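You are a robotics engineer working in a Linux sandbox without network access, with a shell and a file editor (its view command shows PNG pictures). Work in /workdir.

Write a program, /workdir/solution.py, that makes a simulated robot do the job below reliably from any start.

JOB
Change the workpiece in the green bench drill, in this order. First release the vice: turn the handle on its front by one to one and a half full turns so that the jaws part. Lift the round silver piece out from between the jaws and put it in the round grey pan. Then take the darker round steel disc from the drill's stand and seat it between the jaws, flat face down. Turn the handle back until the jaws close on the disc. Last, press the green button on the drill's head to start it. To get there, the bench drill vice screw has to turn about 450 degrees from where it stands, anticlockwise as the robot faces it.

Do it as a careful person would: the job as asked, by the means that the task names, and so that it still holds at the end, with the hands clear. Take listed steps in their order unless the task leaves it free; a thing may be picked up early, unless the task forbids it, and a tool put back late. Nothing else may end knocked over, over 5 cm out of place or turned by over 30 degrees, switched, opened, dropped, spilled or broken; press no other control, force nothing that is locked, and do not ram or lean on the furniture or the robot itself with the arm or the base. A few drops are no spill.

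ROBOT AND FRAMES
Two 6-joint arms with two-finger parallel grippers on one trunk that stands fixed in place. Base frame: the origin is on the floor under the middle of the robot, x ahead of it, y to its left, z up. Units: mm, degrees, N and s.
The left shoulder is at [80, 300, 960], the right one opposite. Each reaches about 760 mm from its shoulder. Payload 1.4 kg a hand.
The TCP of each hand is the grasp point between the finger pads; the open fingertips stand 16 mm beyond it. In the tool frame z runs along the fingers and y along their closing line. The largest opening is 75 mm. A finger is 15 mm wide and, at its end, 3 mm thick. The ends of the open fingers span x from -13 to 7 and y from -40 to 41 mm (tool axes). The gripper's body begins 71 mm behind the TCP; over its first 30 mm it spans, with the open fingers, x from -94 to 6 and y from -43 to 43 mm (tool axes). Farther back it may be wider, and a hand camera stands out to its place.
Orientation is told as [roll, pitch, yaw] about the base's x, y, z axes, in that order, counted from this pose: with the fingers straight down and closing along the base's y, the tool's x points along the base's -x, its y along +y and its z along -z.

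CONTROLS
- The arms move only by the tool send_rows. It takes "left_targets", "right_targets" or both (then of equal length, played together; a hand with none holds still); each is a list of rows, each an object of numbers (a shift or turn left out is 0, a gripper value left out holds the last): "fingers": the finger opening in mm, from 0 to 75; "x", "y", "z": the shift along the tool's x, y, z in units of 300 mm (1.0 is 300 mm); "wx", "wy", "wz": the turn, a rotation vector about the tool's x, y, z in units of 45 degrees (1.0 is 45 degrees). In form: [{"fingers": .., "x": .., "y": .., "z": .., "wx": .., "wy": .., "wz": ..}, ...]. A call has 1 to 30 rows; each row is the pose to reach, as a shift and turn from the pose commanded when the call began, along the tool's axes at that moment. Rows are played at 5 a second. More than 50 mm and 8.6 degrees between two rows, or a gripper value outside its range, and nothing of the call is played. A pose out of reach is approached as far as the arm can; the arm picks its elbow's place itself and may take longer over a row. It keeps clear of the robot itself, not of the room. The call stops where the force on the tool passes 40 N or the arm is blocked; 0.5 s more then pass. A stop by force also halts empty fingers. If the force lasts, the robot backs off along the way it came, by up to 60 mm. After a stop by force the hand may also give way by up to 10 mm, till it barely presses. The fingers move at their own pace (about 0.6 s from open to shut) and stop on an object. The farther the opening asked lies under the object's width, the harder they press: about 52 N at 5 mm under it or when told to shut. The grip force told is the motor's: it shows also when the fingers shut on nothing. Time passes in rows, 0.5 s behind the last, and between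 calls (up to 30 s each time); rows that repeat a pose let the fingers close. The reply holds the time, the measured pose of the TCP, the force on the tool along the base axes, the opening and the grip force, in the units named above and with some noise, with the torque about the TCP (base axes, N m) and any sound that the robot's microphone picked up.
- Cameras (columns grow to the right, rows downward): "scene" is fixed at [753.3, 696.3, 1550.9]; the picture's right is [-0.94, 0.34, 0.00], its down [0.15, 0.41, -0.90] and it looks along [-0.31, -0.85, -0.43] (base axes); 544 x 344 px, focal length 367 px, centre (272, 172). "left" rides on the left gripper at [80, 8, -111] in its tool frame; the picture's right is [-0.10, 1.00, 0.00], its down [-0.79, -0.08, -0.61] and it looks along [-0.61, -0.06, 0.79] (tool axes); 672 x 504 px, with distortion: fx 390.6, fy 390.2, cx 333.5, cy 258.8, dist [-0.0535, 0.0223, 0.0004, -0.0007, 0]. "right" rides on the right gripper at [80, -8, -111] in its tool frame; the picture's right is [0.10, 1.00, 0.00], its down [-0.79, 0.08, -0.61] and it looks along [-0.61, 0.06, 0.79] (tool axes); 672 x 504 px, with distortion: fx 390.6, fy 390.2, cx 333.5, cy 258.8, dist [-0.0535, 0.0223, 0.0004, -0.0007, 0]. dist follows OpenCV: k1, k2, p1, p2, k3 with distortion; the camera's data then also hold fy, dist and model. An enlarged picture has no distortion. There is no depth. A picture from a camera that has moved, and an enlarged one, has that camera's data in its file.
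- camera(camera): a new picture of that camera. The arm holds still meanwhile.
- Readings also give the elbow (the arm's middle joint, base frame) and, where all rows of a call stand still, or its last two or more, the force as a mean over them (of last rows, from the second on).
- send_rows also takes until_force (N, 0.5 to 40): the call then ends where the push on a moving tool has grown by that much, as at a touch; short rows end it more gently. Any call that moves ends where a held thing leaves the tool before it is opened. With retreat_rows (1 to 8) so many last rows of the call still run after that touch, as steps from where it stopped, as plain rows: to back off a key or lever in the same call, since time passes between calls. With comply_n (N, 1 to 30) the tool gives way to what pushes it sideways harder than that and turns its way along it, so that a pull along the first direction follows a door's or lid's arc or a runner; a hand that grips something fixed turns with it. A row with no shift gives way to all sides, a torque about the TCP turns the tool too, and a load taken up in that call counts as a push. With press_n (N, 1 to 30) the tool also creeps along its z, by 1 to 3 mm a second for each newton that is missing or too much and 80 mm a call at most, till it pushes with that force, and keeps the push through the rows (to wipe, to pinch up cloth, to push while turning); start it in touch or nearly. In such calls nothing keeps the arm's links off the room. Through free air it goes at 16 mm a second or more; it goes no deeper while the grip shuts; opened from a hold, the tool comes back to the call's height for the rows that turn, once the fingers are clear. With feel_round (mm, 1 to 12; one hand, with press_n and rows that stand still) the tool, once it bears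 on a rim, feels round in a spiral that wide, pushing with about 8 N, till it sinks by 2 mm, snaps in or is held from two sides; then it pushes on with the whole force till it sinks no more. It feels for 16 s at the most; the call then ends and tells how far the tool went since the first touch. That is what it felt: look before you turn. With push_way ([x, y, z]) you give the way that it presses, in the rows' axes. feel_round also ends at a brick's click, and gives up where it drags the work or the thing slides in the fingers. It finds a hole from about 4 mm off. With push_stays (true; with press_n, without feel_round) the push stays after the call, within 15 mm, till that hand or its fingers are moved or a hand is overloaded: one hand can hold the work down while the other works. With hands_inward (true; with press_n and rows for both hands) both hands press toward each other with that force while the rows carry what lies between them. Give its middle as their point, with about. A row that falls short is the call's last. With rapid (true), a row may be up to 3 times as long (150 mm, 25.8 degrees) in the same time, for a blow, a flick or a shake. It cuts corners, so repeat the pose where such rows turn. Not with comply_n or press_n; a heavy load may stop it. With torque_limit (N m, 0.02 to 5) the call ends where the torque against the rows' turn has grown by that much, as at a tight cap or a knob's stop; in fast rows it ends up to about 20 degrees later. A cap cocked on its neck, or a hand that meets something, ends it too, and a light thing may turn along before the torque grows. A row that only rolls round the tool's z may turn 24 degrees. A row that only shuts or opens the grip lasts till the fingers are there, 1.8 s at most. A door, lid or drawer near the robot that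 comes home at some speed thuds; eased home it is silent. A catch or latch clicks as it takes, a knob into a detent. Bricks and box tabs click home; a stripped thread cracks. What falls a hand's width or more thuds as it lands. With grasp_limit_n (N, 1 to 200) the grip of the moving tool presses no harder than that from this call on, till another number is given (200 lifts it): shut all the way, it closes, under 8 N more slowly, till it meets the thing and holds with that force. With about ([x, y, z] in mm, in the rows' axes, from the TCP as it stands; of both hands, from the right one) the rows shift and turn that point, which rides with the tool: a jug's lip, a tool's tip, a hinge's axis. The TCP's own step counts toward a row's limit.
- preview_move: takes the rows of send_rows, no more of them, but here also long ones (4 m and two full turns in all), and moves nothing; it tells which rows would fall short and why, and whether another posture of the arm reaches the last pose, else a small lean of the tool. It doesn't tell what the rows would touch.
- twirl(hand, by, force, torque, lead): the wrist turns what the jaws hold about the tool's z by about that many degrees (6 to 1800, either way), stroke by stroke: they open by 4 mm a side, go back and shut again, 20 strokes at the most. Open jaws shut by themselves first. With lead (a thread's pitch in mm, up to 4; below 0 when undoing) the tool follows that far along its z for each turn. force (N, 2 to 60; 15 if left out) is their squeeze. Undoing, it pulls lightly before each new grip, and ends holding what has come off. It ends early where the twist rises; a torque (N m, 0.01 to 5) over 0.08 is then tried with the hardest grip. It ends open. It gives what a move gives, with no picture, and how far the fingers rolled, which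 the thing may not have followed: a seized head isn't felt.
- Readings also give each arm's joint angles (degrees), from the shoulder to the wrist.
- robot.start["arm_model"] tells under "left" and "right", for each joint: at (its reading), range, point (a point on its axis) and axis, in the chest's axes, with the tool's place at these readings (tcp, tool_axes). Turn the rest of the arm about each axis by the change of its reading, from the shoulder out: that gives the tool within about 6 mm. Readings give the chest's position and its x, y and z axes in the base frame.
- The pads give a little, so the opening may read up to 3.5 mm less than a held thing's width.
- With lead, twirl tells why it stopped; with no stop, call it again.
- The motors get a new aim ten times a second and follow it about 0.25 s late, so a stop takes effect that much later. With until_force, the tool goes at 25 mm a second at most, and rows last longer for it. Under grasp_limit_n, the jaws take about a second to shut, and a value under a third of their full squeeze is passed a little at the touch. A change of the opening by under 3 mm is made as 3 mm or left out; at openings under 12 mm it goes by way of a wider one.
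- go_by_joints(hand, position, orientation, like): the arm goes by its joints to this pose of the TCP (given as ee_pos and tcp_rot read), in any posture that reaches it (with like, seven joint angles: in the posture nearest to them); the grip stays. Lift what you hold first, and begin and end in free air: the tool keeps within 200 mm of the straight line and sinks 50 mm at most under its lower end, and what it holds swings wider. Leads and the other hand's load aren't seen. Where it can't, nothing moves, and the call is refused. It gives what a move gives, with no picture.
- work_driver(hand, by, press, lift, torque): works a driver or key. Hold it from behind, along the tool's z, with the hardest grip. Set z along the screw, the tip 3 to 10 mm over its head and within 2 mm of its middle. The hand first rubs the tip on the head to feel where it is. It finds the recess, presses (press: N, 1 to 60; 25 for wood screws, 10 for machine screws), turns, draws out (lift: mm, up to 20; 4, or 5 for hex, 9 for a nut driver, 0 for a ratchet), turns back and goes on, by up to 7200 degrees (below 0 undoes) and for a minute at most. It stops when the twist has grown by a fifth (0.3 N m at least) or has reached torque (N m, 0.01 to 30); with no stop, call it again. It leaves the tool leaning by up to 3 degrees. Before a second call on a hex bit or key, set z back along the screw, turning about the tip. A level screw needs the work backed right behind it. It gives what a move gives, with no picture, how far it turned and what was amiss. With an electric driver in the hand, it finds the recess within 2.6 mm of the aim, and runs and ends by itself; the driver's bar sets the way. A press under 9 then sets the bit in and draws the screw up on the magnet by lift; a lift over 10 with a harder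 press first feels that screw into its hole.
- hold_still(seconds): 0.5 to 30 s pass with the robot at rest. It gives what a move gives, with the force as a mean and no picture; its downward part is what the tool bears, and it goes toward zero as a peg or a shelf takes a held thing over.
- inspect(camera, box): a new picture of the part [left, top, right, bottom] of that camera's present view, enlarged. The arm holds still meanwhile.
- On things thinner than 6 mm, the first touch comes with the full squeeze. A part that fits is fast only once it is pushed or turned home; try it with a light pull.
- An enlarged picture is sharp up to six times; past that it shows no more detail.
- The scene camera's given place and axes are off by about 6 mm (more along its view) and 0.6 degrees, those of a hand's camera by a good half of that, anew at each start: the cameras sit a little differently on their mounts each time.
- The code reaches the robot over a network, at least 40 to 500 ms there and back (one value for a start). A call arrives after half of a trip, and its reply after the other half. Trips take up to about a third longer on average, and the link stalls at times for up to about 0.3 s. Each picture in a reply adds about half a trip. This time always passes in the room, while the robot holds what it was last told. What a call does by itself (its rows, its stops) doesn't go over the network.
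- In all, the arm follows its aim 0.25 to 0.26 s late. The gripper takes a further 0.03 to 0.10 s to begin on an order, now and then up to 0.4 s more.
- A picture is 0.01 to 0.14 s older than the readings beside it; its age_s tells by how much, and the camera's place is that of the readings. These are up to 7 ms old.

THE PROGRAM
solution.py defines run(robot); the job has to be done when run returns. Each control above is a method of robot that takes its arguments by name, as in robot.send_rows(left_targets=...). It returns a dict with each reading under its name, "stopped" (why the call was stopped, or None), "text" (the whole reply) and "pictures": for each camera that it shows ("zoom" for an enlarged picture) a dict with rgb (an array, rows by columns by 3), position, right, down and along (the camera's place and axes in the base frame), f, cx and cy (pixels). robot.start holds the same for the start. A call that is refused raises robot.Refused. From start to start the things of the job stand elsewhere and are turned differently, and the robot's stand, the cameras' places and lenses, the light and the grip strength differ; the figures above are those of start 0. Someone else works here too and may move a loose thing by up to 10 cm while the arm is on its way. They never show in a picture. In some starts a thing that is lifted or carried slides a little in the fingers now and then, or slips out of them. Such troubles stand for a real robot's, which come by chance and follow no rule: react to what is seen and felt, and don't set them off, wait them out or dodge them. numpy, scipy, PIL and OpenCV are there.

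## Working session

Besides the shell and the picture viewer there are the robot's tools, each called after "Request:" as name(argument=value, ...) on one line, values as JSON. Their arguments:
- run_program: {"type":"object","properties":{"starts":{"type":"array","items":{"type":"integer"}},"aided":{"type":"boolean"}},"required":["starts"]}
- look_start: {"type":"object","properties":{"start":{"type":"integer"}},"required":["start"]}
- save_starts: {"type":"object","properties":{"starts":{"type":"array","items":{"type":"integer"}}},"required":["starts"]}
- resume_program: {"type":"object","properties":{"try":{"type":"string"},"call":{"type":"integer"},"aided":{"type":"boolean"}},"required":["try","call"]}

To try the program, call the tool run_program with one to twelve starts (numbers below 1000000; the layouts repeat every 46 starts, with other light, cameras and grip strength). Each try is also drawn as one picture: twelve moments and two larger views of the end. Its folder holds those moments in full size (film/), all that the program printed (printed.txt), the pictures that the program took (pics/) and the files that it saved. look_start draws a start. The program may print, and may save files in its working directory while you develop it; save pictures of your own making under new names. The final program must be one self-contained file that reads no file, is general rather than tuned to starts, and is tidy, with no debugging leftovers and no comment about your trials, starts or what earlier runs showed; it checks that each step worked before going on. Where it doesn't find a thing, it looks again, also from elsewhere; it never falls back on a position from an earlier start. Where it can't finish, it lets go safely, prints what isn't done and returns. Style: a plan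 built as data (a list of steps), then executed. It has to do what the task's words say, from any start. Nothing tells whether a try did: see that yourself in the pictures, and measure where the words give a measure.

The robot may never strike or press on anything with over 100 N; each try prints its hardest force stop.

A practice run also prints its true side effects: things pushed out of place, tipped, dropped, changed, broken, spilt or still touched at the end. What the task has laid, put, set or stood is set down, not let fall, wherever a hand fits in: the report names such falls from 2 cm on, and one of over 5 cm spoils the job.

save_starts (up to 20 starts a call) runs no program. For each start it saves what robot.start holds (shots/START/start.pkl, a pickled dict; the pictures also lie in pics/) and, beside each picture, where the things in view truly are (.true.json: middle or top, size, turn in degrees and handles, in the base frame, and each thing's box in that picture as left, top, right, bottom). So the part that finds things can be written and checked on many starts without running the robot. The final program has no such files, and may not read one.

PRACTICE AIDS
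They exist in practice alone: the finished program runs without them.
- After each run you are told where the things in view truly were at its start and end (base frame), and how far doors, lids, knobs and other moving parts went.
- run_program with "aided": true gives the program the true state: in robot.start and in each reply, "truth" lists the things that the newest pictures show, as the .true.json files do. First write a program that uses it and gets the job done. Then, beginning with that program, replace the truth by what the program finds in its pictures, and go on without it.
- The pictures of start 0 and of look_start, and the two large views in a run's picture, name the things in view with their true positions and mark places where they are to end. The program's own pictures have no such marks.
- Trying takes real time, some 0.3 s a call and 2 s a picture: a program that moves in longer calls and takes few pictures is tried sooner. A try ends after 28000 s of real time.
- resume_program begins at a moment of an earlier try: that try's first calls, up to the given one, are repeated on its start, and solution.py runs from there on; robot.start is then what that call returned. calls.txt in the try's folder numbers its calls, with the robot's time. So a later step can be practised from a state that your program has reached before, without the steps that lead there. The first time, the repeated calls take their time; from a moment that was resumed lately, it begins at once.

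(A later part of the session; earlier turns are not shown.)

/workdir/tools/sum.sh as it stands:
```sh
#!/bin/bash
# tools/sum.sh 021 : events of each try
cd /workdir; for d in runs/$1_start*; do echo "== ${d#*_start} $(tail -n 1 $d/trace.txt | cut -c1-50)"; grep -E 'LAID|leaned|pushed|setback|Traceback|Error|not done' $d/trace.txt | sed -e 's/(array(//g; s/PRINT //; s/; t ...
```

Request:
run_program(starts=[129,99,58,50,97,46,48,74,19,21], aided=true)

```text
start 129: the program ran to its end; ended at 485 s after 249 calls; force stops 0; side effects: none; picture: runs/024_start129/film.png
truly, at the start (base frame, mm): bench drill vice screw middle [522.0, 47.0, 908.0], turned to 450.0 degrees (shut -2700.0, open 4095.0); aluminium billet middle [727.0, -28.0, 924.0], turned -180.0 degrees; drip pan top [484.0, -66.0, 774.0], turned 168.0 degrees; steel billet middle [507.0, 158.0, 780.0], turned -109.0 degrees; bench drill vice top [726.0, -27.0, 910.0], turned -110.0 degrees; bench drill start button middle [683.0, 12.0, 1240.0], slid to -0.0 (shut 0.0, open 4.0); drip pan middle [484.0, -66.0, 790.0], turned 168.0 degrees; bench drill vice jaw middle [636.0, 5.0, 908.0], slid to 5.0 (shut -30.0, open 46.0)
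truly, at the end (base frame, mm): bench drill vice screw middle [523.0, 48.0, 905.0], turned to 713.4 degrees (shut -2700.0, open 4095.0); aluminium billet middle [492.0, -63.0, 788.0], turned -179.0 degrees; drip pan top [484.0, -66.0, 774.0], turned 168.0 degrees; steel billet middle [729.0, -29.0, 920.0], turned -62.0 degrees; bench drill vice top [726.0, -27.0, 910.0], turned -110.0 degrees; bench drill start button middle [683.0, 12.0, 1240.0], slid to -0.0 (shut 0.0, open 4.0); drip pan middle [484.0, -66.0, 790.0], turned 168.0 degrees; bench drill vice jaw middle [638.0, 4.0, 908.0], slid to 7.9 (shut -30.0, open 46.0)
truly, parts that move: bench drill vice screw turns from -2700 (shut) to 4095 (open) degrees: 450 at the start, 4.2 to 713.4 on the way, 713.4 at the end; bench drill start button slides from 0 (shut) to 4 (open) mm: -0 at the start, -0 to 2.7 on the way, -0 at the end; bench drill vice jaw slides from -30 (shut) to 46 (open) mm: 5 at the start, 0 to 7.9 on the way, 7.9 at the end; bench drill spindle turns from 0 (shut) to 360 (open) degrees: 0 at the start, 0 to 39751.6 on the way, 39751.6 at the end; bench drill stop button slides from 0 (shut) to 4 (open) mm: -0 at the start, -0 to -0 on the way, -0 at the end; bench drill quill slides from 0 (shut) to 85 (open) mm: -0 at the start, -0 to -0 on the way, 0 at the end; bench drill feed lever turns from 0 (shut) to 140 (open) degrees: -0 at the start, -0 to -0 on the way, -0 at the end

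start 99: the program ran to its end; ended at 539 s after 299 calls; force stops 0; side effects: none; picture: runs/024_start99/film.png
truly, at the start (base frame, mm): bench drill vice screw middle [572.0, -53.0, 908.0], turned to 450.0 degrees (shut -2700.0, open 4095.0); aluminium billet middle [777.0, -128.0, 924.0], turned -180.0 degrees; drip pan top [505.0, -117.0, 774.0], turned 165.0 degrees; steel billet middle [635.0, 76.0, 780.0], turned 59.0 degrees; bench drill vice top [776.0, -127.0, 910.0], turned -110.0 degrees; bench drill start button middle [733.0, -88.0, 1240.0], slid to -0.0 (shut 0.0, open 4.0); drip pan middle [505.0, -117.0, 790.0], turned 165.0 degrees; bench drill vice jaw middle [686.0, -95.0, 908.0], slid to 5.0 (shut -30.0, open 46.0)
truly, at the end (base frame, mm): bench drill vice screw middle [573.0, -52.0, 905.0], turned to 712.0 degrees (shut -2700.0, open 4095.0); aluminium billet middle [511.0, -113.0, 788.0], turned -180.0 degrees; drip pan top [505.0, -117.0, 774.0], turned 165.0 degrees; steel billet middle [779.0, -129.0, 920.0], turned 104.0 degrees; bench drill vice top [776.0, -127.0, 910.0], turned -110.0 degrees; bench drill start button middle [733.0, -88.0, 1240.0], slid to -0.0 (shut 0.0, open 4.0); drip pan middle [505.0, -117.0, 790.0], turned 165.0 degrees; bench drill vice jaw middle [688.0, -96.0, 908.0], slid to 7.9 (shut -30.0, open 46.0)
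truly, parts that move: bench drill vice screw turns from -2700 (shut) to 4095 (open) degrees: 450 at the start, 1.8 to 712 on the way, 712 at the end; bench drill start button slides from 0 (shut) to 4 (open) mm: -0 at the start, -0 to 3.1 on the way, -0 at the end; bench drill vice jaw slides from -30 (shut) to 46 (open) mm: 5 at the start, 0 to 7.9 on the way, 7.9 at the end; bench drill spindle turns from 0 (shut) to 360 (open) degrees: 0 at the start, 0 to 30427.6 on the way, 30427.6 at the end; bench drill quill slides from 0 (shut) to 85 (open) mm: -0 at the start, -0 to -0 on the way, 0 at the end; bench drill feed lever turns from 0 (shut) to 140 (open) degrees: -0 at the start, -0 to -0 on the way, -0 at the end; bench drill stop button slides from 0 (shut) to 4 (open) mm: -0 at the start, -0 to -0 on the way, -0 at the end

start 58: the program ran to its end; ended at 427 s after 241 calls; force stops 0; side effects: none; picture: runs/024_start58/film.png
truly, at the start (base frame, mm): bench drill vice screw middle [513.0, -57.0, 908.0], turned to 450.0 degrees (shut -2700.0, open 4095.0); aluminium billet middle [711.0, 35.0, 924.0], turned -135.0 degrees; steel billet middle [393.0, -47.0, 780.0], turned 109.0 degrees; bench drill vice top [709.0, 34.0, 910.0], turned -65.0 degrees; bench drill start button middle [651.0, 32.0, 1240.0], slid to -0.0 (shut 0.0, open 4.0); drip pan middle [513.0, -176.0, 790.0], turned 141.0 degrees; bench drill vice jaw middle [623.0, -6.0, 908.0], slid to 5.0 (shut -30.0, open 46.0)
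truly, at the end (base frame, mm): bench drill vice screw middle [512.0, -56.0, 905.0], turned to 712.6 degrees (shut -2700.0, open 4095.0); aluminium billet middle [517.0, -176.0, 788.0], turned -135.0 degrees; drip pan top [513.0, -176.0, 774.0], turned 141.0 degrees; steel billet middle [712.0, 37.0, 920.0], turned 124.0 degrees; bench drill vice top [709.0, 34.0, 910.0], turned -65.0 degrees; bench drill start button middle [651.0, 32.0, 1240.0], slid to -0.0 (shut 0.0, open 4.0); drip pan middle [513.0, -176.0, 790.0], turned 141.0 degrees; bench drill vice jaw middle [625.0, -5.0, 908.0], slid to 7.9 (shut -30.0, open 46.0)
truly, parts that move: bench drill vice screw turns from -2700 (shut) to 4095 (open) degrees: 450 at the start, -1.2 to 712.6 on the way, 712.6 at the end; bench drill start button slides from 0 (shut) to 4 (open) mm: -0 at the start, -0 to 2.7 on the way, -0 at the end; bench drill vice jaw slides from -30 (shut) to 46 (open) mm: 5 at the start, -0 to 7.9 on the way, 7.9 at the end; bench drill spindle turns from 0 (shut) to 360 (open) degrees: 0 at the start, 0 to 19944.4 on the way, 19944.4 at the end; bench drill quill slides from 0 (shut) to 85 (open) mm: -0 at the start, -0 to -0 on the way, 0 at the end; bench drill feed lever turns from 0 (shut) to 140 (open) degrees: -0 at the start, -0 to -0 on the way, -0 at the end; bench drill stop button slides from 0 (shut) to 4 (open) mm: -0 at the start, -0 to -0 on the way, -0 at the end

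start 50: the program ran to its end; ended at 563 s after 286 calls; force stops 0; side effects: none; picture: runs/024_start50/film.png
truly, at the start (base frame, mm): bench drill vice screw middle [472.0, -3.0, 908.0], turned to 450.0 degrees (shut -2700.0, open 4095.0); aluminium billet middle [677.0, -78.0, 924.0], turned -180.0 degrees; drip pan top [445.0, -68.0, 774.0], turned 18.0 degrees; steel billet middle [478.0, 90.0, 780.0], turned 132.0 degrees; bench drill vice top [676.0, -77.0, 910.0], turned -110.0 degrees; bench drill start button middle [633.0, -38.0, 1240.0], slid to -0.0 (shut 0.0, open 4.0); drip pan middle [445.0, -68.0, 790.0], turned 18.0 degrees; bench drill vice jaw middle [586.0, -45.0, 908.0], slid to 5.0 (shut -30.0, open 46.0); bench drill spindle middle [679.0, -79.0, 1093.0], turned to 0.0 degrees (shut 0.0, open 360.0)
truly, at the end (base frame, mm): bench drill vice screw middle [473.0, -2.0, 905.0], turned to 713.7 degrees (shut -2700.0, open 4095.0); aluminium billet middle [438.0, -71.0, 788.0], turned -109.0 degrees; drip pan top [445.0, -68.0, 774.0], turned 18.0 degrees; steel billet middle [679.0, -79.0, 920.0], turned 178.0 degrees; bench drill vice top [676.0, -77.0, 910.0], turned -110.0 degrees; bench drill start button middle [633.0, -38.0, 1240.0], slid to -0.0 (shut 0.0, open 4.0); drip pan middle [445.0, -68.0, 790.0], turned 18.0 degrees; bench drill vice jaw middle [588.0, -46.0, 908.0], slid to 7.9 (shut -30.0, open 46.0); bench drill spindle middle [679.0, -79.0, 1093.0], turned to 76476.5 degrees (shut 0.0, open 360.0)
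truly, parts that move: bench drill vice screw turns from -2700 (shut) to 4095 (open) degrees: 450 at the start, -2.6 to 713.7 on the way, 713.7 at the end; bench drill start button slides from 0 (shut) to 4 (open) mm: -0 at the start, -0 to 3 on the way, -0 at the end; bench drill vice jaw slides from -30 (shut) to 46 (open) mm: 5 at the start, -0 to 7.9 on the way, 7.9 at the end; bench drill spindle turns from 0 (shut) to 360 (open) degrees: 0 at the start, 0 to 76476.5 on the way, 76476.5 at the end; bench drill stop button slides from 0 (shut) to 4 (open) mm: -0 at the start, -0 to -0 on the way, -0 at the end; bench drill quill slides from 0 (shut) to 85 (open) mm: -0 at the start, -0 to -0 on the way, 0 at the end; bench drill feed lever turns from 0 (shut) to 140 (open) degrees: -0 at the start, -0 to -0 on the way, -0 at the end

start 97: the program ran to its end; ended at 336 s after 214 calls; force stops 0; side effects: billet tipped; billet is still touched; picture: runs/024_start97/film.png
truly, at the start (base frame, mm): bench drill vice screw middle [472.0, 47.0, 908.0], turned to 450.0 degrees (shut -2700.0, open 4095.0); aluminium billet middle [677.0, -28.0, 924.0], turned -180.0 degrees; drip pan top [472.0, -69.0, 774.0], turned -39.0 degrees; steel billet middle [463.0, 70.0, 780.0], turned 135.0 degrees; bench drill vice top [676.0, -27.0, 910.0], turned -110.0 degrees; bench drill start button middle [633.0, 12.0, 1240.0], slid to -0.0 (shut 0.0, open 4.0); drip pan middle [472.0, -69.0, 790.0], turned -39.0 degrees; bench drill vice jaw middle [586.0, 5.0, 908.0], slid to 5.0 (shut -30.0, open 46.0); bench drill spindle middle [679.0, -29.0, 1093.0], turned to 0.0 degrees (shut 0.0, open 360.0)
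truly, at the end (base frame, mm): bench drill vice screw middle [473.0, 48.0, 905.0], turned to 1.4 degrees (shut -2700.0, open 4095.0); aluminium billet middle [441.0, -176.0, 946.0], turned 104.0 degrees; drip pan top [467.0, -99.0, 774.0], turned -16.0 degrees; steel billet middle [463.0, 70.0, 780.0], turned 135.0 degrees; bench drill vice top [676.0, -27.0, 910.0], turned -110.0 degrees; bench drill start button middle [633.0, 12.0, 1240.0], slid to -0.0 (shut 0.0, open 4.0); drip pan middle [467.0, -99.0, 790.0], turned -16.0 degrees; bench drill vice jaw middle [581.0, 7.0, 908.0], slid to 0.0 (shut -30.0, open 46.0); bench drill spindle middle [679.0, -29.0, 1093.0], turned to 0.0 degrees (shut 0.0, open 360.0); bench drill quill middle [679.0, -29.0, 1175.0], slid to -0.0 (shut 0.0, open 85.0); bench drill stop button middle [617.0, -30.0, 1240.0], slid to -0.0 (shut 0.0, open 4.0); bench drill feed lever middle [643.0, -117.0, 1283.0], turned to -0.0 degrees (shut 0.0, open 140.0)
truly, parts that move: bench drill vice screw turns from -2700 (shut) to 4095 (open) degrees: 450 at the start, 0.4 to 450.8 on the way, 1.4 at the end; bench drill start button slides from 0 (shut) to 4 (open) mm: -0 at the start, -0 to -0 on the way, -0 at the end; bench drill vice jaw slides from -30 (shut) to 46 (open) mm: 5 at the start, 0 to 5 on the way, 0 at the end; bench drill spindle turns from 0 (shut) to 360 (open) degrees: 0 at the start, 0 to 0 on the way, 0 at the end; bench drill stop button slides from 0 (shut) to 4 (open) mm: -0 at the start, -0 to -0 on the way, -0 at the end; bench drill quill slides from 0 (shut) to 85 (open) mm: -0 at the start, -0 to -0 on the way, -0 at the end; bench drill feed lever turns from 0 (shut) to 140 (open) degrees: -0 at the start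, -0 to -0 on the way, -0 at the end

start 46: the program ran to its end; ended at 453 s after 236 calls; force stops 0; side effects: none; picture: runs/024_start46/film.png
truly, at the start (base frame, mm): bench drill vice screw middle [522.0, -3.0, 908.0], turned to 450.0 degrees (shut -2700.0, open 4095.0); aluminium billet middle [727.0, -78.0, 924.0], turned -180.0 degrees; drip pan top [488.0, -125.0, 774.0], turned -108.0 degrees; steel billet middle [416.0, 6.0, 780.0], turned -53.0 degrees; bench drill vice top [726.0, -77.0, 910.0], turned -110.0 degrees; bench drill start button middle [683.0, -38.0, 1240.0], slid to -0.0 (shut 0.0, open 4.0); drip pan middle [488.0, -125.0, 790.0], turned -108.0 degrees; bench drill vice jaw middle [636.0, -45.0, 908.0], slid to 5.0 (shut -30.0, open 46.0); bench drill spindle middle [729.0, -79.0, 1093.0], turned to 0.0 degrees (shut 0.0, open 360.0)
truly, at the end (base frame, mm): bench drill vice screw middle [523.0, -2.0, 905.0], turned to 714.5 degrees (shut -2700.0, open 4095.0); aluminium billet middle [498.0, -124.0, 788.0], turned 180.0 degrees; drip pan top [488.0, -125.0, 774.0], turned -108.0 degrees; steel billet middle [729.0, -80.0, 920.0], turned -40.0 degrees; bench drill vice top [726.0, -77.0, 910.0], turned -110.0 degrees; bench drill start button middle [683.0, -38.0, 1240.0], slid to -0.0 (shut 0.0, open 4.0); drip pan middle [488.0, -125.0, 790.0], turned -108.0 degrees; bench drill vice jaw middle [638.0, -46.0, 908.0], slid to 7.9 (shut -30.0, open 46.0)
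truly, parts that move: bench drill vice screw turns from -2700 (shut) to 4095 (open) degrees: 450 at the start, -1.7 to 714.6 on the way, 714.5 at the end; bench drill start button slides from 0 (shut) to 4 (open) mm: -0 at the start, -0 to 3.2 on the way, -0 at the end; bench drill vice jaw slides from -30 (shut) to 46 (open) mm: 5 at the start, -0 to 7.9 on the way, 7.9 at the end; bench drill spindle turns from 0 (shut) to 360 (open) degrees: 0 at the start, 0 to 45682 on the way, 45682 at the end; bench drill stop button slides from 0 (shut) to 4 (open) mm: -0 at the start, -0 to -0 on the way, -0 at the end; bench drill quill slides from 0 (shut) to 85 (open) mm: -0 at the start, -0 to -0 on the way, 0 at the end; bench drill feed lever turns from 0 (shut) to 140 (open) degrees: -0 at the start, -0 to -0 on the way, -0 at the end

start 48: the program ran to its end; ended at 450 s after 263 calls; force stops 0; side effects: none; picture: runs/024_start48/film.png
truly, at the start (base frame, mm): bench drill vice screw middle [472.0, -3.0, 908.0], turned to 450.0 degrees (shut -2700.0, open 4095.0); aluminium billet middle [677.0, -78.0, 924.0], turned -180.0 degrees; drip pan top [406.0, -127.0, 774.0], turned -24.0 degrees; steel billet middle [399.0, 78.0, 780.0], turned 46.0 degrees; bench drill vice top [676.0, -77.0, 910.0], turned -110.0 degrees; bench drill start button middle [633.0, -38.0, 1240.0], slid to -0.0 (shut 0.0, open 4.0); drip pan middle [406.0, -127.0, 790.0], turned -24.0 degrees; bench drill vice jaw middle [586.0, -45.0, 908.0], slid to 5.0 (shut -30.0, open 46.0); bench drill spindle middle [679.0, -79.0, 1093.0], turned to 0.0 degrees (shut 0.0, open 360.0)
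truly, at the end (base frame, mm): bench drill vice screw middle [473.0, -2.0, 905.0], turned to 713.0 degrees (shut -2700.0, open 4095.0); aluminium billet middle [411.0, -125.0, 788.0], turned 179.0 degrees; drip pan top [406.0, -127.0, 774.0], turned -24.0 degrees; steel billet middle [678.0, -82.0, 920.0], turned 76.0 degrees; bench drill vice top [676.0, -77.0, 910.0], turned -110.0 degrees; bench drill start button middle [633.0, -38.0, 1240.0], slid to -0.0 (shut 0.0, open 4.0); drip pan middle [406.0, -127.0, 790.0], turned -24.0 degrees; bench drill vice jaw middle [588.0, -46.0, 908.0], slid to 7.9 (shut -30.0, open 46.0); bench drill spindle middle [679.0, -79.0, 1093.0], turned to 76106.9 degrees (shut 0.0, open 360.0)
truly, parts that move: bench drill vice screw turns from -2700 (shut) to 4095 (open) degrees: 450 at the start, -3.2 to 713 on the way, 713 at the end; bench drill start button slides from 0 (shut) to 4 (open) mm: -0 at the start, -0 to 3.3 on the way, -0 at the end; bench drill vice jaw slides from -30 (shut) to 46 (open) mm: 5 at the start, -0 to 7.9 on the way, 7.9 at the end; bench drill spindle turns from 0 (shut) to 360 (open) degrees: 0 at the start, 0 to 76106.9 on the way, 76106.9 at the end; bench drill stop button slides from 0 (shut) to 4 (open) mm: -0 at the start, -0 to -0 on the way, -0 at the end; bench drill quill slides from 0 (shut) to 85 (open) mm: -0 at the start, -0 to -0 on the way, 0 at the end; bench drill feed lever turns from 0 (shut) to 140 (open) degrees: -0 at the start, -0 to -0 on the way, -0 at the end

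start 74: the program ran to its end; ended at 495 s after 264 calls; force stops 0; side effects: none; picture: runs/024_start74/film.png
truly, at the start (base frame, mm): bench drill vice screw middle [522.0, -53.0, 908.0], turned to 450.0 degrees (shut -2700.0, open 4095.0); aluminium billet middle [727.0, -128.0, 924.0], turned -180.0 degrees; drip pan top [422.0, -114.0, 774.0], turned -1.0 degrees; steel billet middle [546.0, 9.0, 780.0], turned 57.0 degrees; bench drill vice top [726.0, -127.0, 910.0], turned -110.0 degrees; bench drill start button middle [683.0, -88.0, 1240.0], slid to -0.0 (shut 0.0, open 4.0); drip pan middle [422.0, -114.0, 790.0], turned -1.0 degrees; bench drill vice jaw middle [636.0, -95.0, 908.0], slid to 5.0 (shut -30.0, open 46.0); bench drill spindle middle [729.0, -129.0, 1093.0], turned to 0.0 degrees (shut 0.0, open 360.0)
truly, at the end (base frame, mm): bench drill vice screw middle [523.0, -52.0, 905.0], turned to 711.9 degrees (shut -2700.0, open 4095.0); aluminium billet middle [427.0, -113.0, 788.0], turned 180.0 degrees; drip pan top [422.0, -114.0, 774.0], turned -1.0 degrees; steel billet middle [730.0, -128.0, 920.0], turned 106.0 degrees; bench drill vice top [726.0, -127.0, 910.0], turned -110.0 degrees; bench drill start button middle [683.0, -88.0, 1240.0], slid to -0.0 (shut 0.0, open 4.0); drip pan middle [422.0, -114.0, 790.0], turned -1.0 degrees; bench drill vice jaw middle [638.0, -96.0, 908.0], slid to 7.9 (shut -30.0, open 46.0); bench drill spindle middle [729.0, -129.0, 1093.0], turned to 76846.1 degrees (shut 0.0, open 360.0)
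truly, parts that move: bench drill vice screw turns from -2700 (shut) to 4095 (open) degrees: 450 at the start, -0.1 to 711.9 on the way, 711.9 at the end; bench drill start button slides from 0 (shut) to 4 (open) mm: -0 at the start, -0 to 2.5 on the way, -0 at the end; bench drill vice jaw slides from -30 (shut) to 46 (open) mm: 5 at the start, -0 to 7.9 on the way, 7.9 at the end; bench drill spindle turns from 0 (shut) to 360 (open) degrees: 0 at the start, 0 to 76846.1 on the way, 76846.1 at the end; bench drill quill slides from 0 (shut) to 85 (open) mm: -0 at the start, -0 to -0 on the way, 0 at the end; bench drill feed lever turns from 0 (shut) to 140 (open) degrees: -0 at the start, -0 to -0 on the way, -0 at the end; bench drill stop button slides from 0 (shut) to 4 (open) mm: -0 at the start, -0 to -0 on the way, -0 at the end

start 19: the program ran to its end; ended at 617 s after 319 calls; force stops 0; side effects: billet tipped; picture: runs/024_start19/film.png
truly, at the start (base frame, mm): bench drill vice screw middle [572.0, 47.0, 908.0], turned to 450.0 degrees (shut -2700.0, open 4095.0); aluminium billet middle [777.0, -28.0, 924.0], turned -180.0 degrees; drip pan top [574.0, -21.0, 774.0], turned -94.0 degrees; steel billet middle [458.0, 82.0, 780.0], turned 155.0 degrees; bench drill vice top [776.0, -27.0, 910.0], turned -110.0 degrees; bench drill start button middle [733.0, 12.0, 1240.0], slid to -0.0 (shut 0.0, open 4.0); drip pan middle [574.0, -21.0, 790.0], turned -94.0 degrees; bench drill vice jaw middle [686.0, 5.0, 908.0], slid to 5.0 (shut -30.0, open 46.0)
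truly, at the end (base frame, mm): bench drill vice screw middle [573.0, 48.0, 905.0], turned to 713.0 degrees (shut -2700.0, open 4095.0); aluminium billet middle [577.0, -21.0, 788.0], turned -155.0 degrees; drip pan top [574.0, -21.0, 774.0], turned -94.0 degrees; steel billet middle [779.0, -30.0, 920.0], turned 131.0 degrees; bench drill vice top [776.0, -27.0, 910.0], turned -110.0 degrees; bench drill start button middle [733.0, 12.0, 1240.0], slid to -0.0 (shut 0.0, open 4.0); drip pan middle [574.0, -21.0, 790.0], turned -94.0 degrees; bench drill vice jaw middle [688.0, 4.0, 908.0], slid to 7.9 (shut -30.0, open 46.0)
truly, parts that move: bench drill vice screw turns from -2700 (shut) to 4095 (open) degrees: 450 at the start, -5.2 to 713.1 on the way, 713 at the end; bench drill start button slides from 0 (shut) to 4 (open) mm: -0 at the start, -0 to 4 on the way, -0 at the end; bench drill vice jaw slides from -30 (shut) to 46 (open) mm: 5 at the start, -0.1 to 7.9 on the way, 7.9 at the end; bench drill spindle turns from 0 (shut) to 360 (open) degrees: 0 at the start, 0 to 24648.4 on the way, 24648.4 at the end; bench drill stop button slides from 0 (shut) to 4 (open) mm: -0 at the start, -0 to -0 on the way, -0 at the end; bench drill quill slides from 0 (shut) to 85 (open) mm: -0 at the start, -0 to -0 on the way, 0 at the end; bench drill feed lever turns from 0 (shut) to 140 (open) degrees: -0 at the start, -0 to -0 on the way, -0 at the end

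start 21: the program ran to its end; ended at 489 s after 248 calls; force stops 0; side effects: none; picture: runs/024_start21/film.png
truly, at the start (base frame, mm): bench drill vice screw middle [472.0, -53.0, 908.0], turned to 450.0 degrees (shut -2700.0, open 4095.0); aluminium billet middle [677.0, -128.0, 924.0], turned -180.0 degrees; drip pan top [386.0, -169.0, 774.0], turned -17.0 degrees; steel billet middle [374.0, 43.0, 780.0], turned -14.0 degrees; bench drill vice top [676.0, -127.0, 910.0], turned -110.0 degrees; bench drill start button middle [633.0, -88.0, 1240.0], slid to -0.0 (shut 0.0, open 4.0); drip pan middle [386.0, -169.0, 790.0], turned -17.0 degrees; bench drill vice jaw middle [586.0, -95.0, 908.0], slid to 5.0 (shut -30.0, open 46.0); bench drill spindle middle [679.0, -129.0, 1093.0], turned to 0.0 degrees (shut 0.0, open 360.0)
truly, at the end (base frame, mm): bench drill vice screw middle [473.0, -52.0, 905.0], turned to 714.0 degrees (shut -2700.0, open 4095.0); aluminium billet middle [392.0, -169.0, 788.0], turned 165.0 degrees; drip pan top [386.0, -169.0, 774.0], turned -17.0 degrees; steel billet middle [679.0, -129.0, 920.0], turned 30.0 degrees; bench drill vice top [676.0, -127.0, 910.0], turned -110.0 degrees; bench drill start button middle [633.0, -88.0, 1240.0], slid to -0.0 (shut 0.0, open 4.0); drip pan middle [386.0, -169.0, 790.0], turned -17.0 degrees; bench drill vice jaw middle [588.0, -96.0, 908.0], slid to 7.9 (shut -30.0, open 46.0); bench drill spindle middle [679.0, -129.0, 1093.0], turned to 69521.3 degrees (shut 0.0, open 360.0); bench drill quill middle [679.0, -129.0, 1175.0], slid to 0.0 (shut 0.0, open 85.0)
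truly, parts that move: bench drill vice screw turns from -2700 (shut) to 4095 (open) degrees: 450 at the start, 1.3 to 714 on the way, 714 at the end; bench drill start button slides from 0 (shut) to 4 (open) mm: -0 at the start, -0 to 2.5 on the way, -0 at the end; bench drill vice jaw slides from -30 (shut) to 46 (open) mm: 5 at the start, 0 to 7.9 on the way, 7.9 at the end; bench drill spindle turns from 0 (shut) to 360 (open) degrees: 0 at the start, 0 to 69521.3 on the way, 69521.3 at the end; bench drill quill slides from 0 (shut) to 85 (open) mm: -0 at the start, -0 to -0 on the way, 0 at the end; bench drill stop button slides from 0 (shut) to 4 (open) mm: -0 at the start, -0 to -0 on the way, -0 at the end; bench drill feed lever turns from 0 (shut) to 140 (open) degrees: -0 at the start, -0 to -0 on the way, -0 at the end
```

```bash
cd /workdir && wc -l src/*.py && tools/sum.sh 024 2>&1 | cut -c1-220 | head -120
```

```text
   137 src/10_geometry.py
   117 src/20_model.py
   326 src/30_vision.py
   179 src/40_arm.py
   202 src/50_control.py
   114 src/60_bench.py
   196 src/70_worker.py
   591 src/80_skills.py
    40 src/90_plan.py
  1902 total
== 129 [249] real time 999.53 cpu 74.77
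== 19 [319] real time 1308.98 cpu 99.67
[95] setback: the fingers missed the silver piece
[167] setback: the right arm was stopped:  the held thing left the tool
== 21 [248] real time 1051.33 cpu 91.29
== 46 [236] real time 974.29 cpu 79.14
== 48 [263] real time 984.34 cpu 87.21
== 50 [286] real time 1190.29 cpu 92.74
[104] setback: the right arm was stopped:  the held thing left the tool
== 58 [241] real time 933.87 cpu 78.14
== 74 [264] real time 1083.58 cpu 109.05
[122] pushed steel disc to [-198.   101.5  770. ] true [-201.5,   94. ,  770. ]), 0)
== 97 [214] real time 835.85 cpu 72.13
[105] setback: the pan is not seen where it was
[129] setback: something is in the way of the right hand
[150] setback: something is in the way of the right hand
[171] setback: something is in the way of the right hand
[193] setback: something is in the way of the right hand
[197] setback: the silver piece cannot be put down
[200] setback: the silver piece cannot be put down
[203] setback: the silver piece cannot be put down
[206] setback: the silver piece cannot be put down
[206] setback: the silver piece cannot be put down
[207] setback: the silver piece cannot be put down
[208] setback: the silver piece cannot be put down
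[209] setback: the silver piece cannot be put down
[210] setback: the silver piece cannot be put down
[211] setback: the silver piece cannot be put down
[212] setback: the silver piece cannot be put down
[213] setback: the silver piece cannot be put down
[214] setback: the silver piece cannot be put down
[214] not done: put the silver piece in the pan; seat the steel disc between the jaws; close the jaws on the disc; start the drill
== 99 [299] real time 1135.1 cpu 101.61
[114] setback: the steel disc is not seen where it was
```

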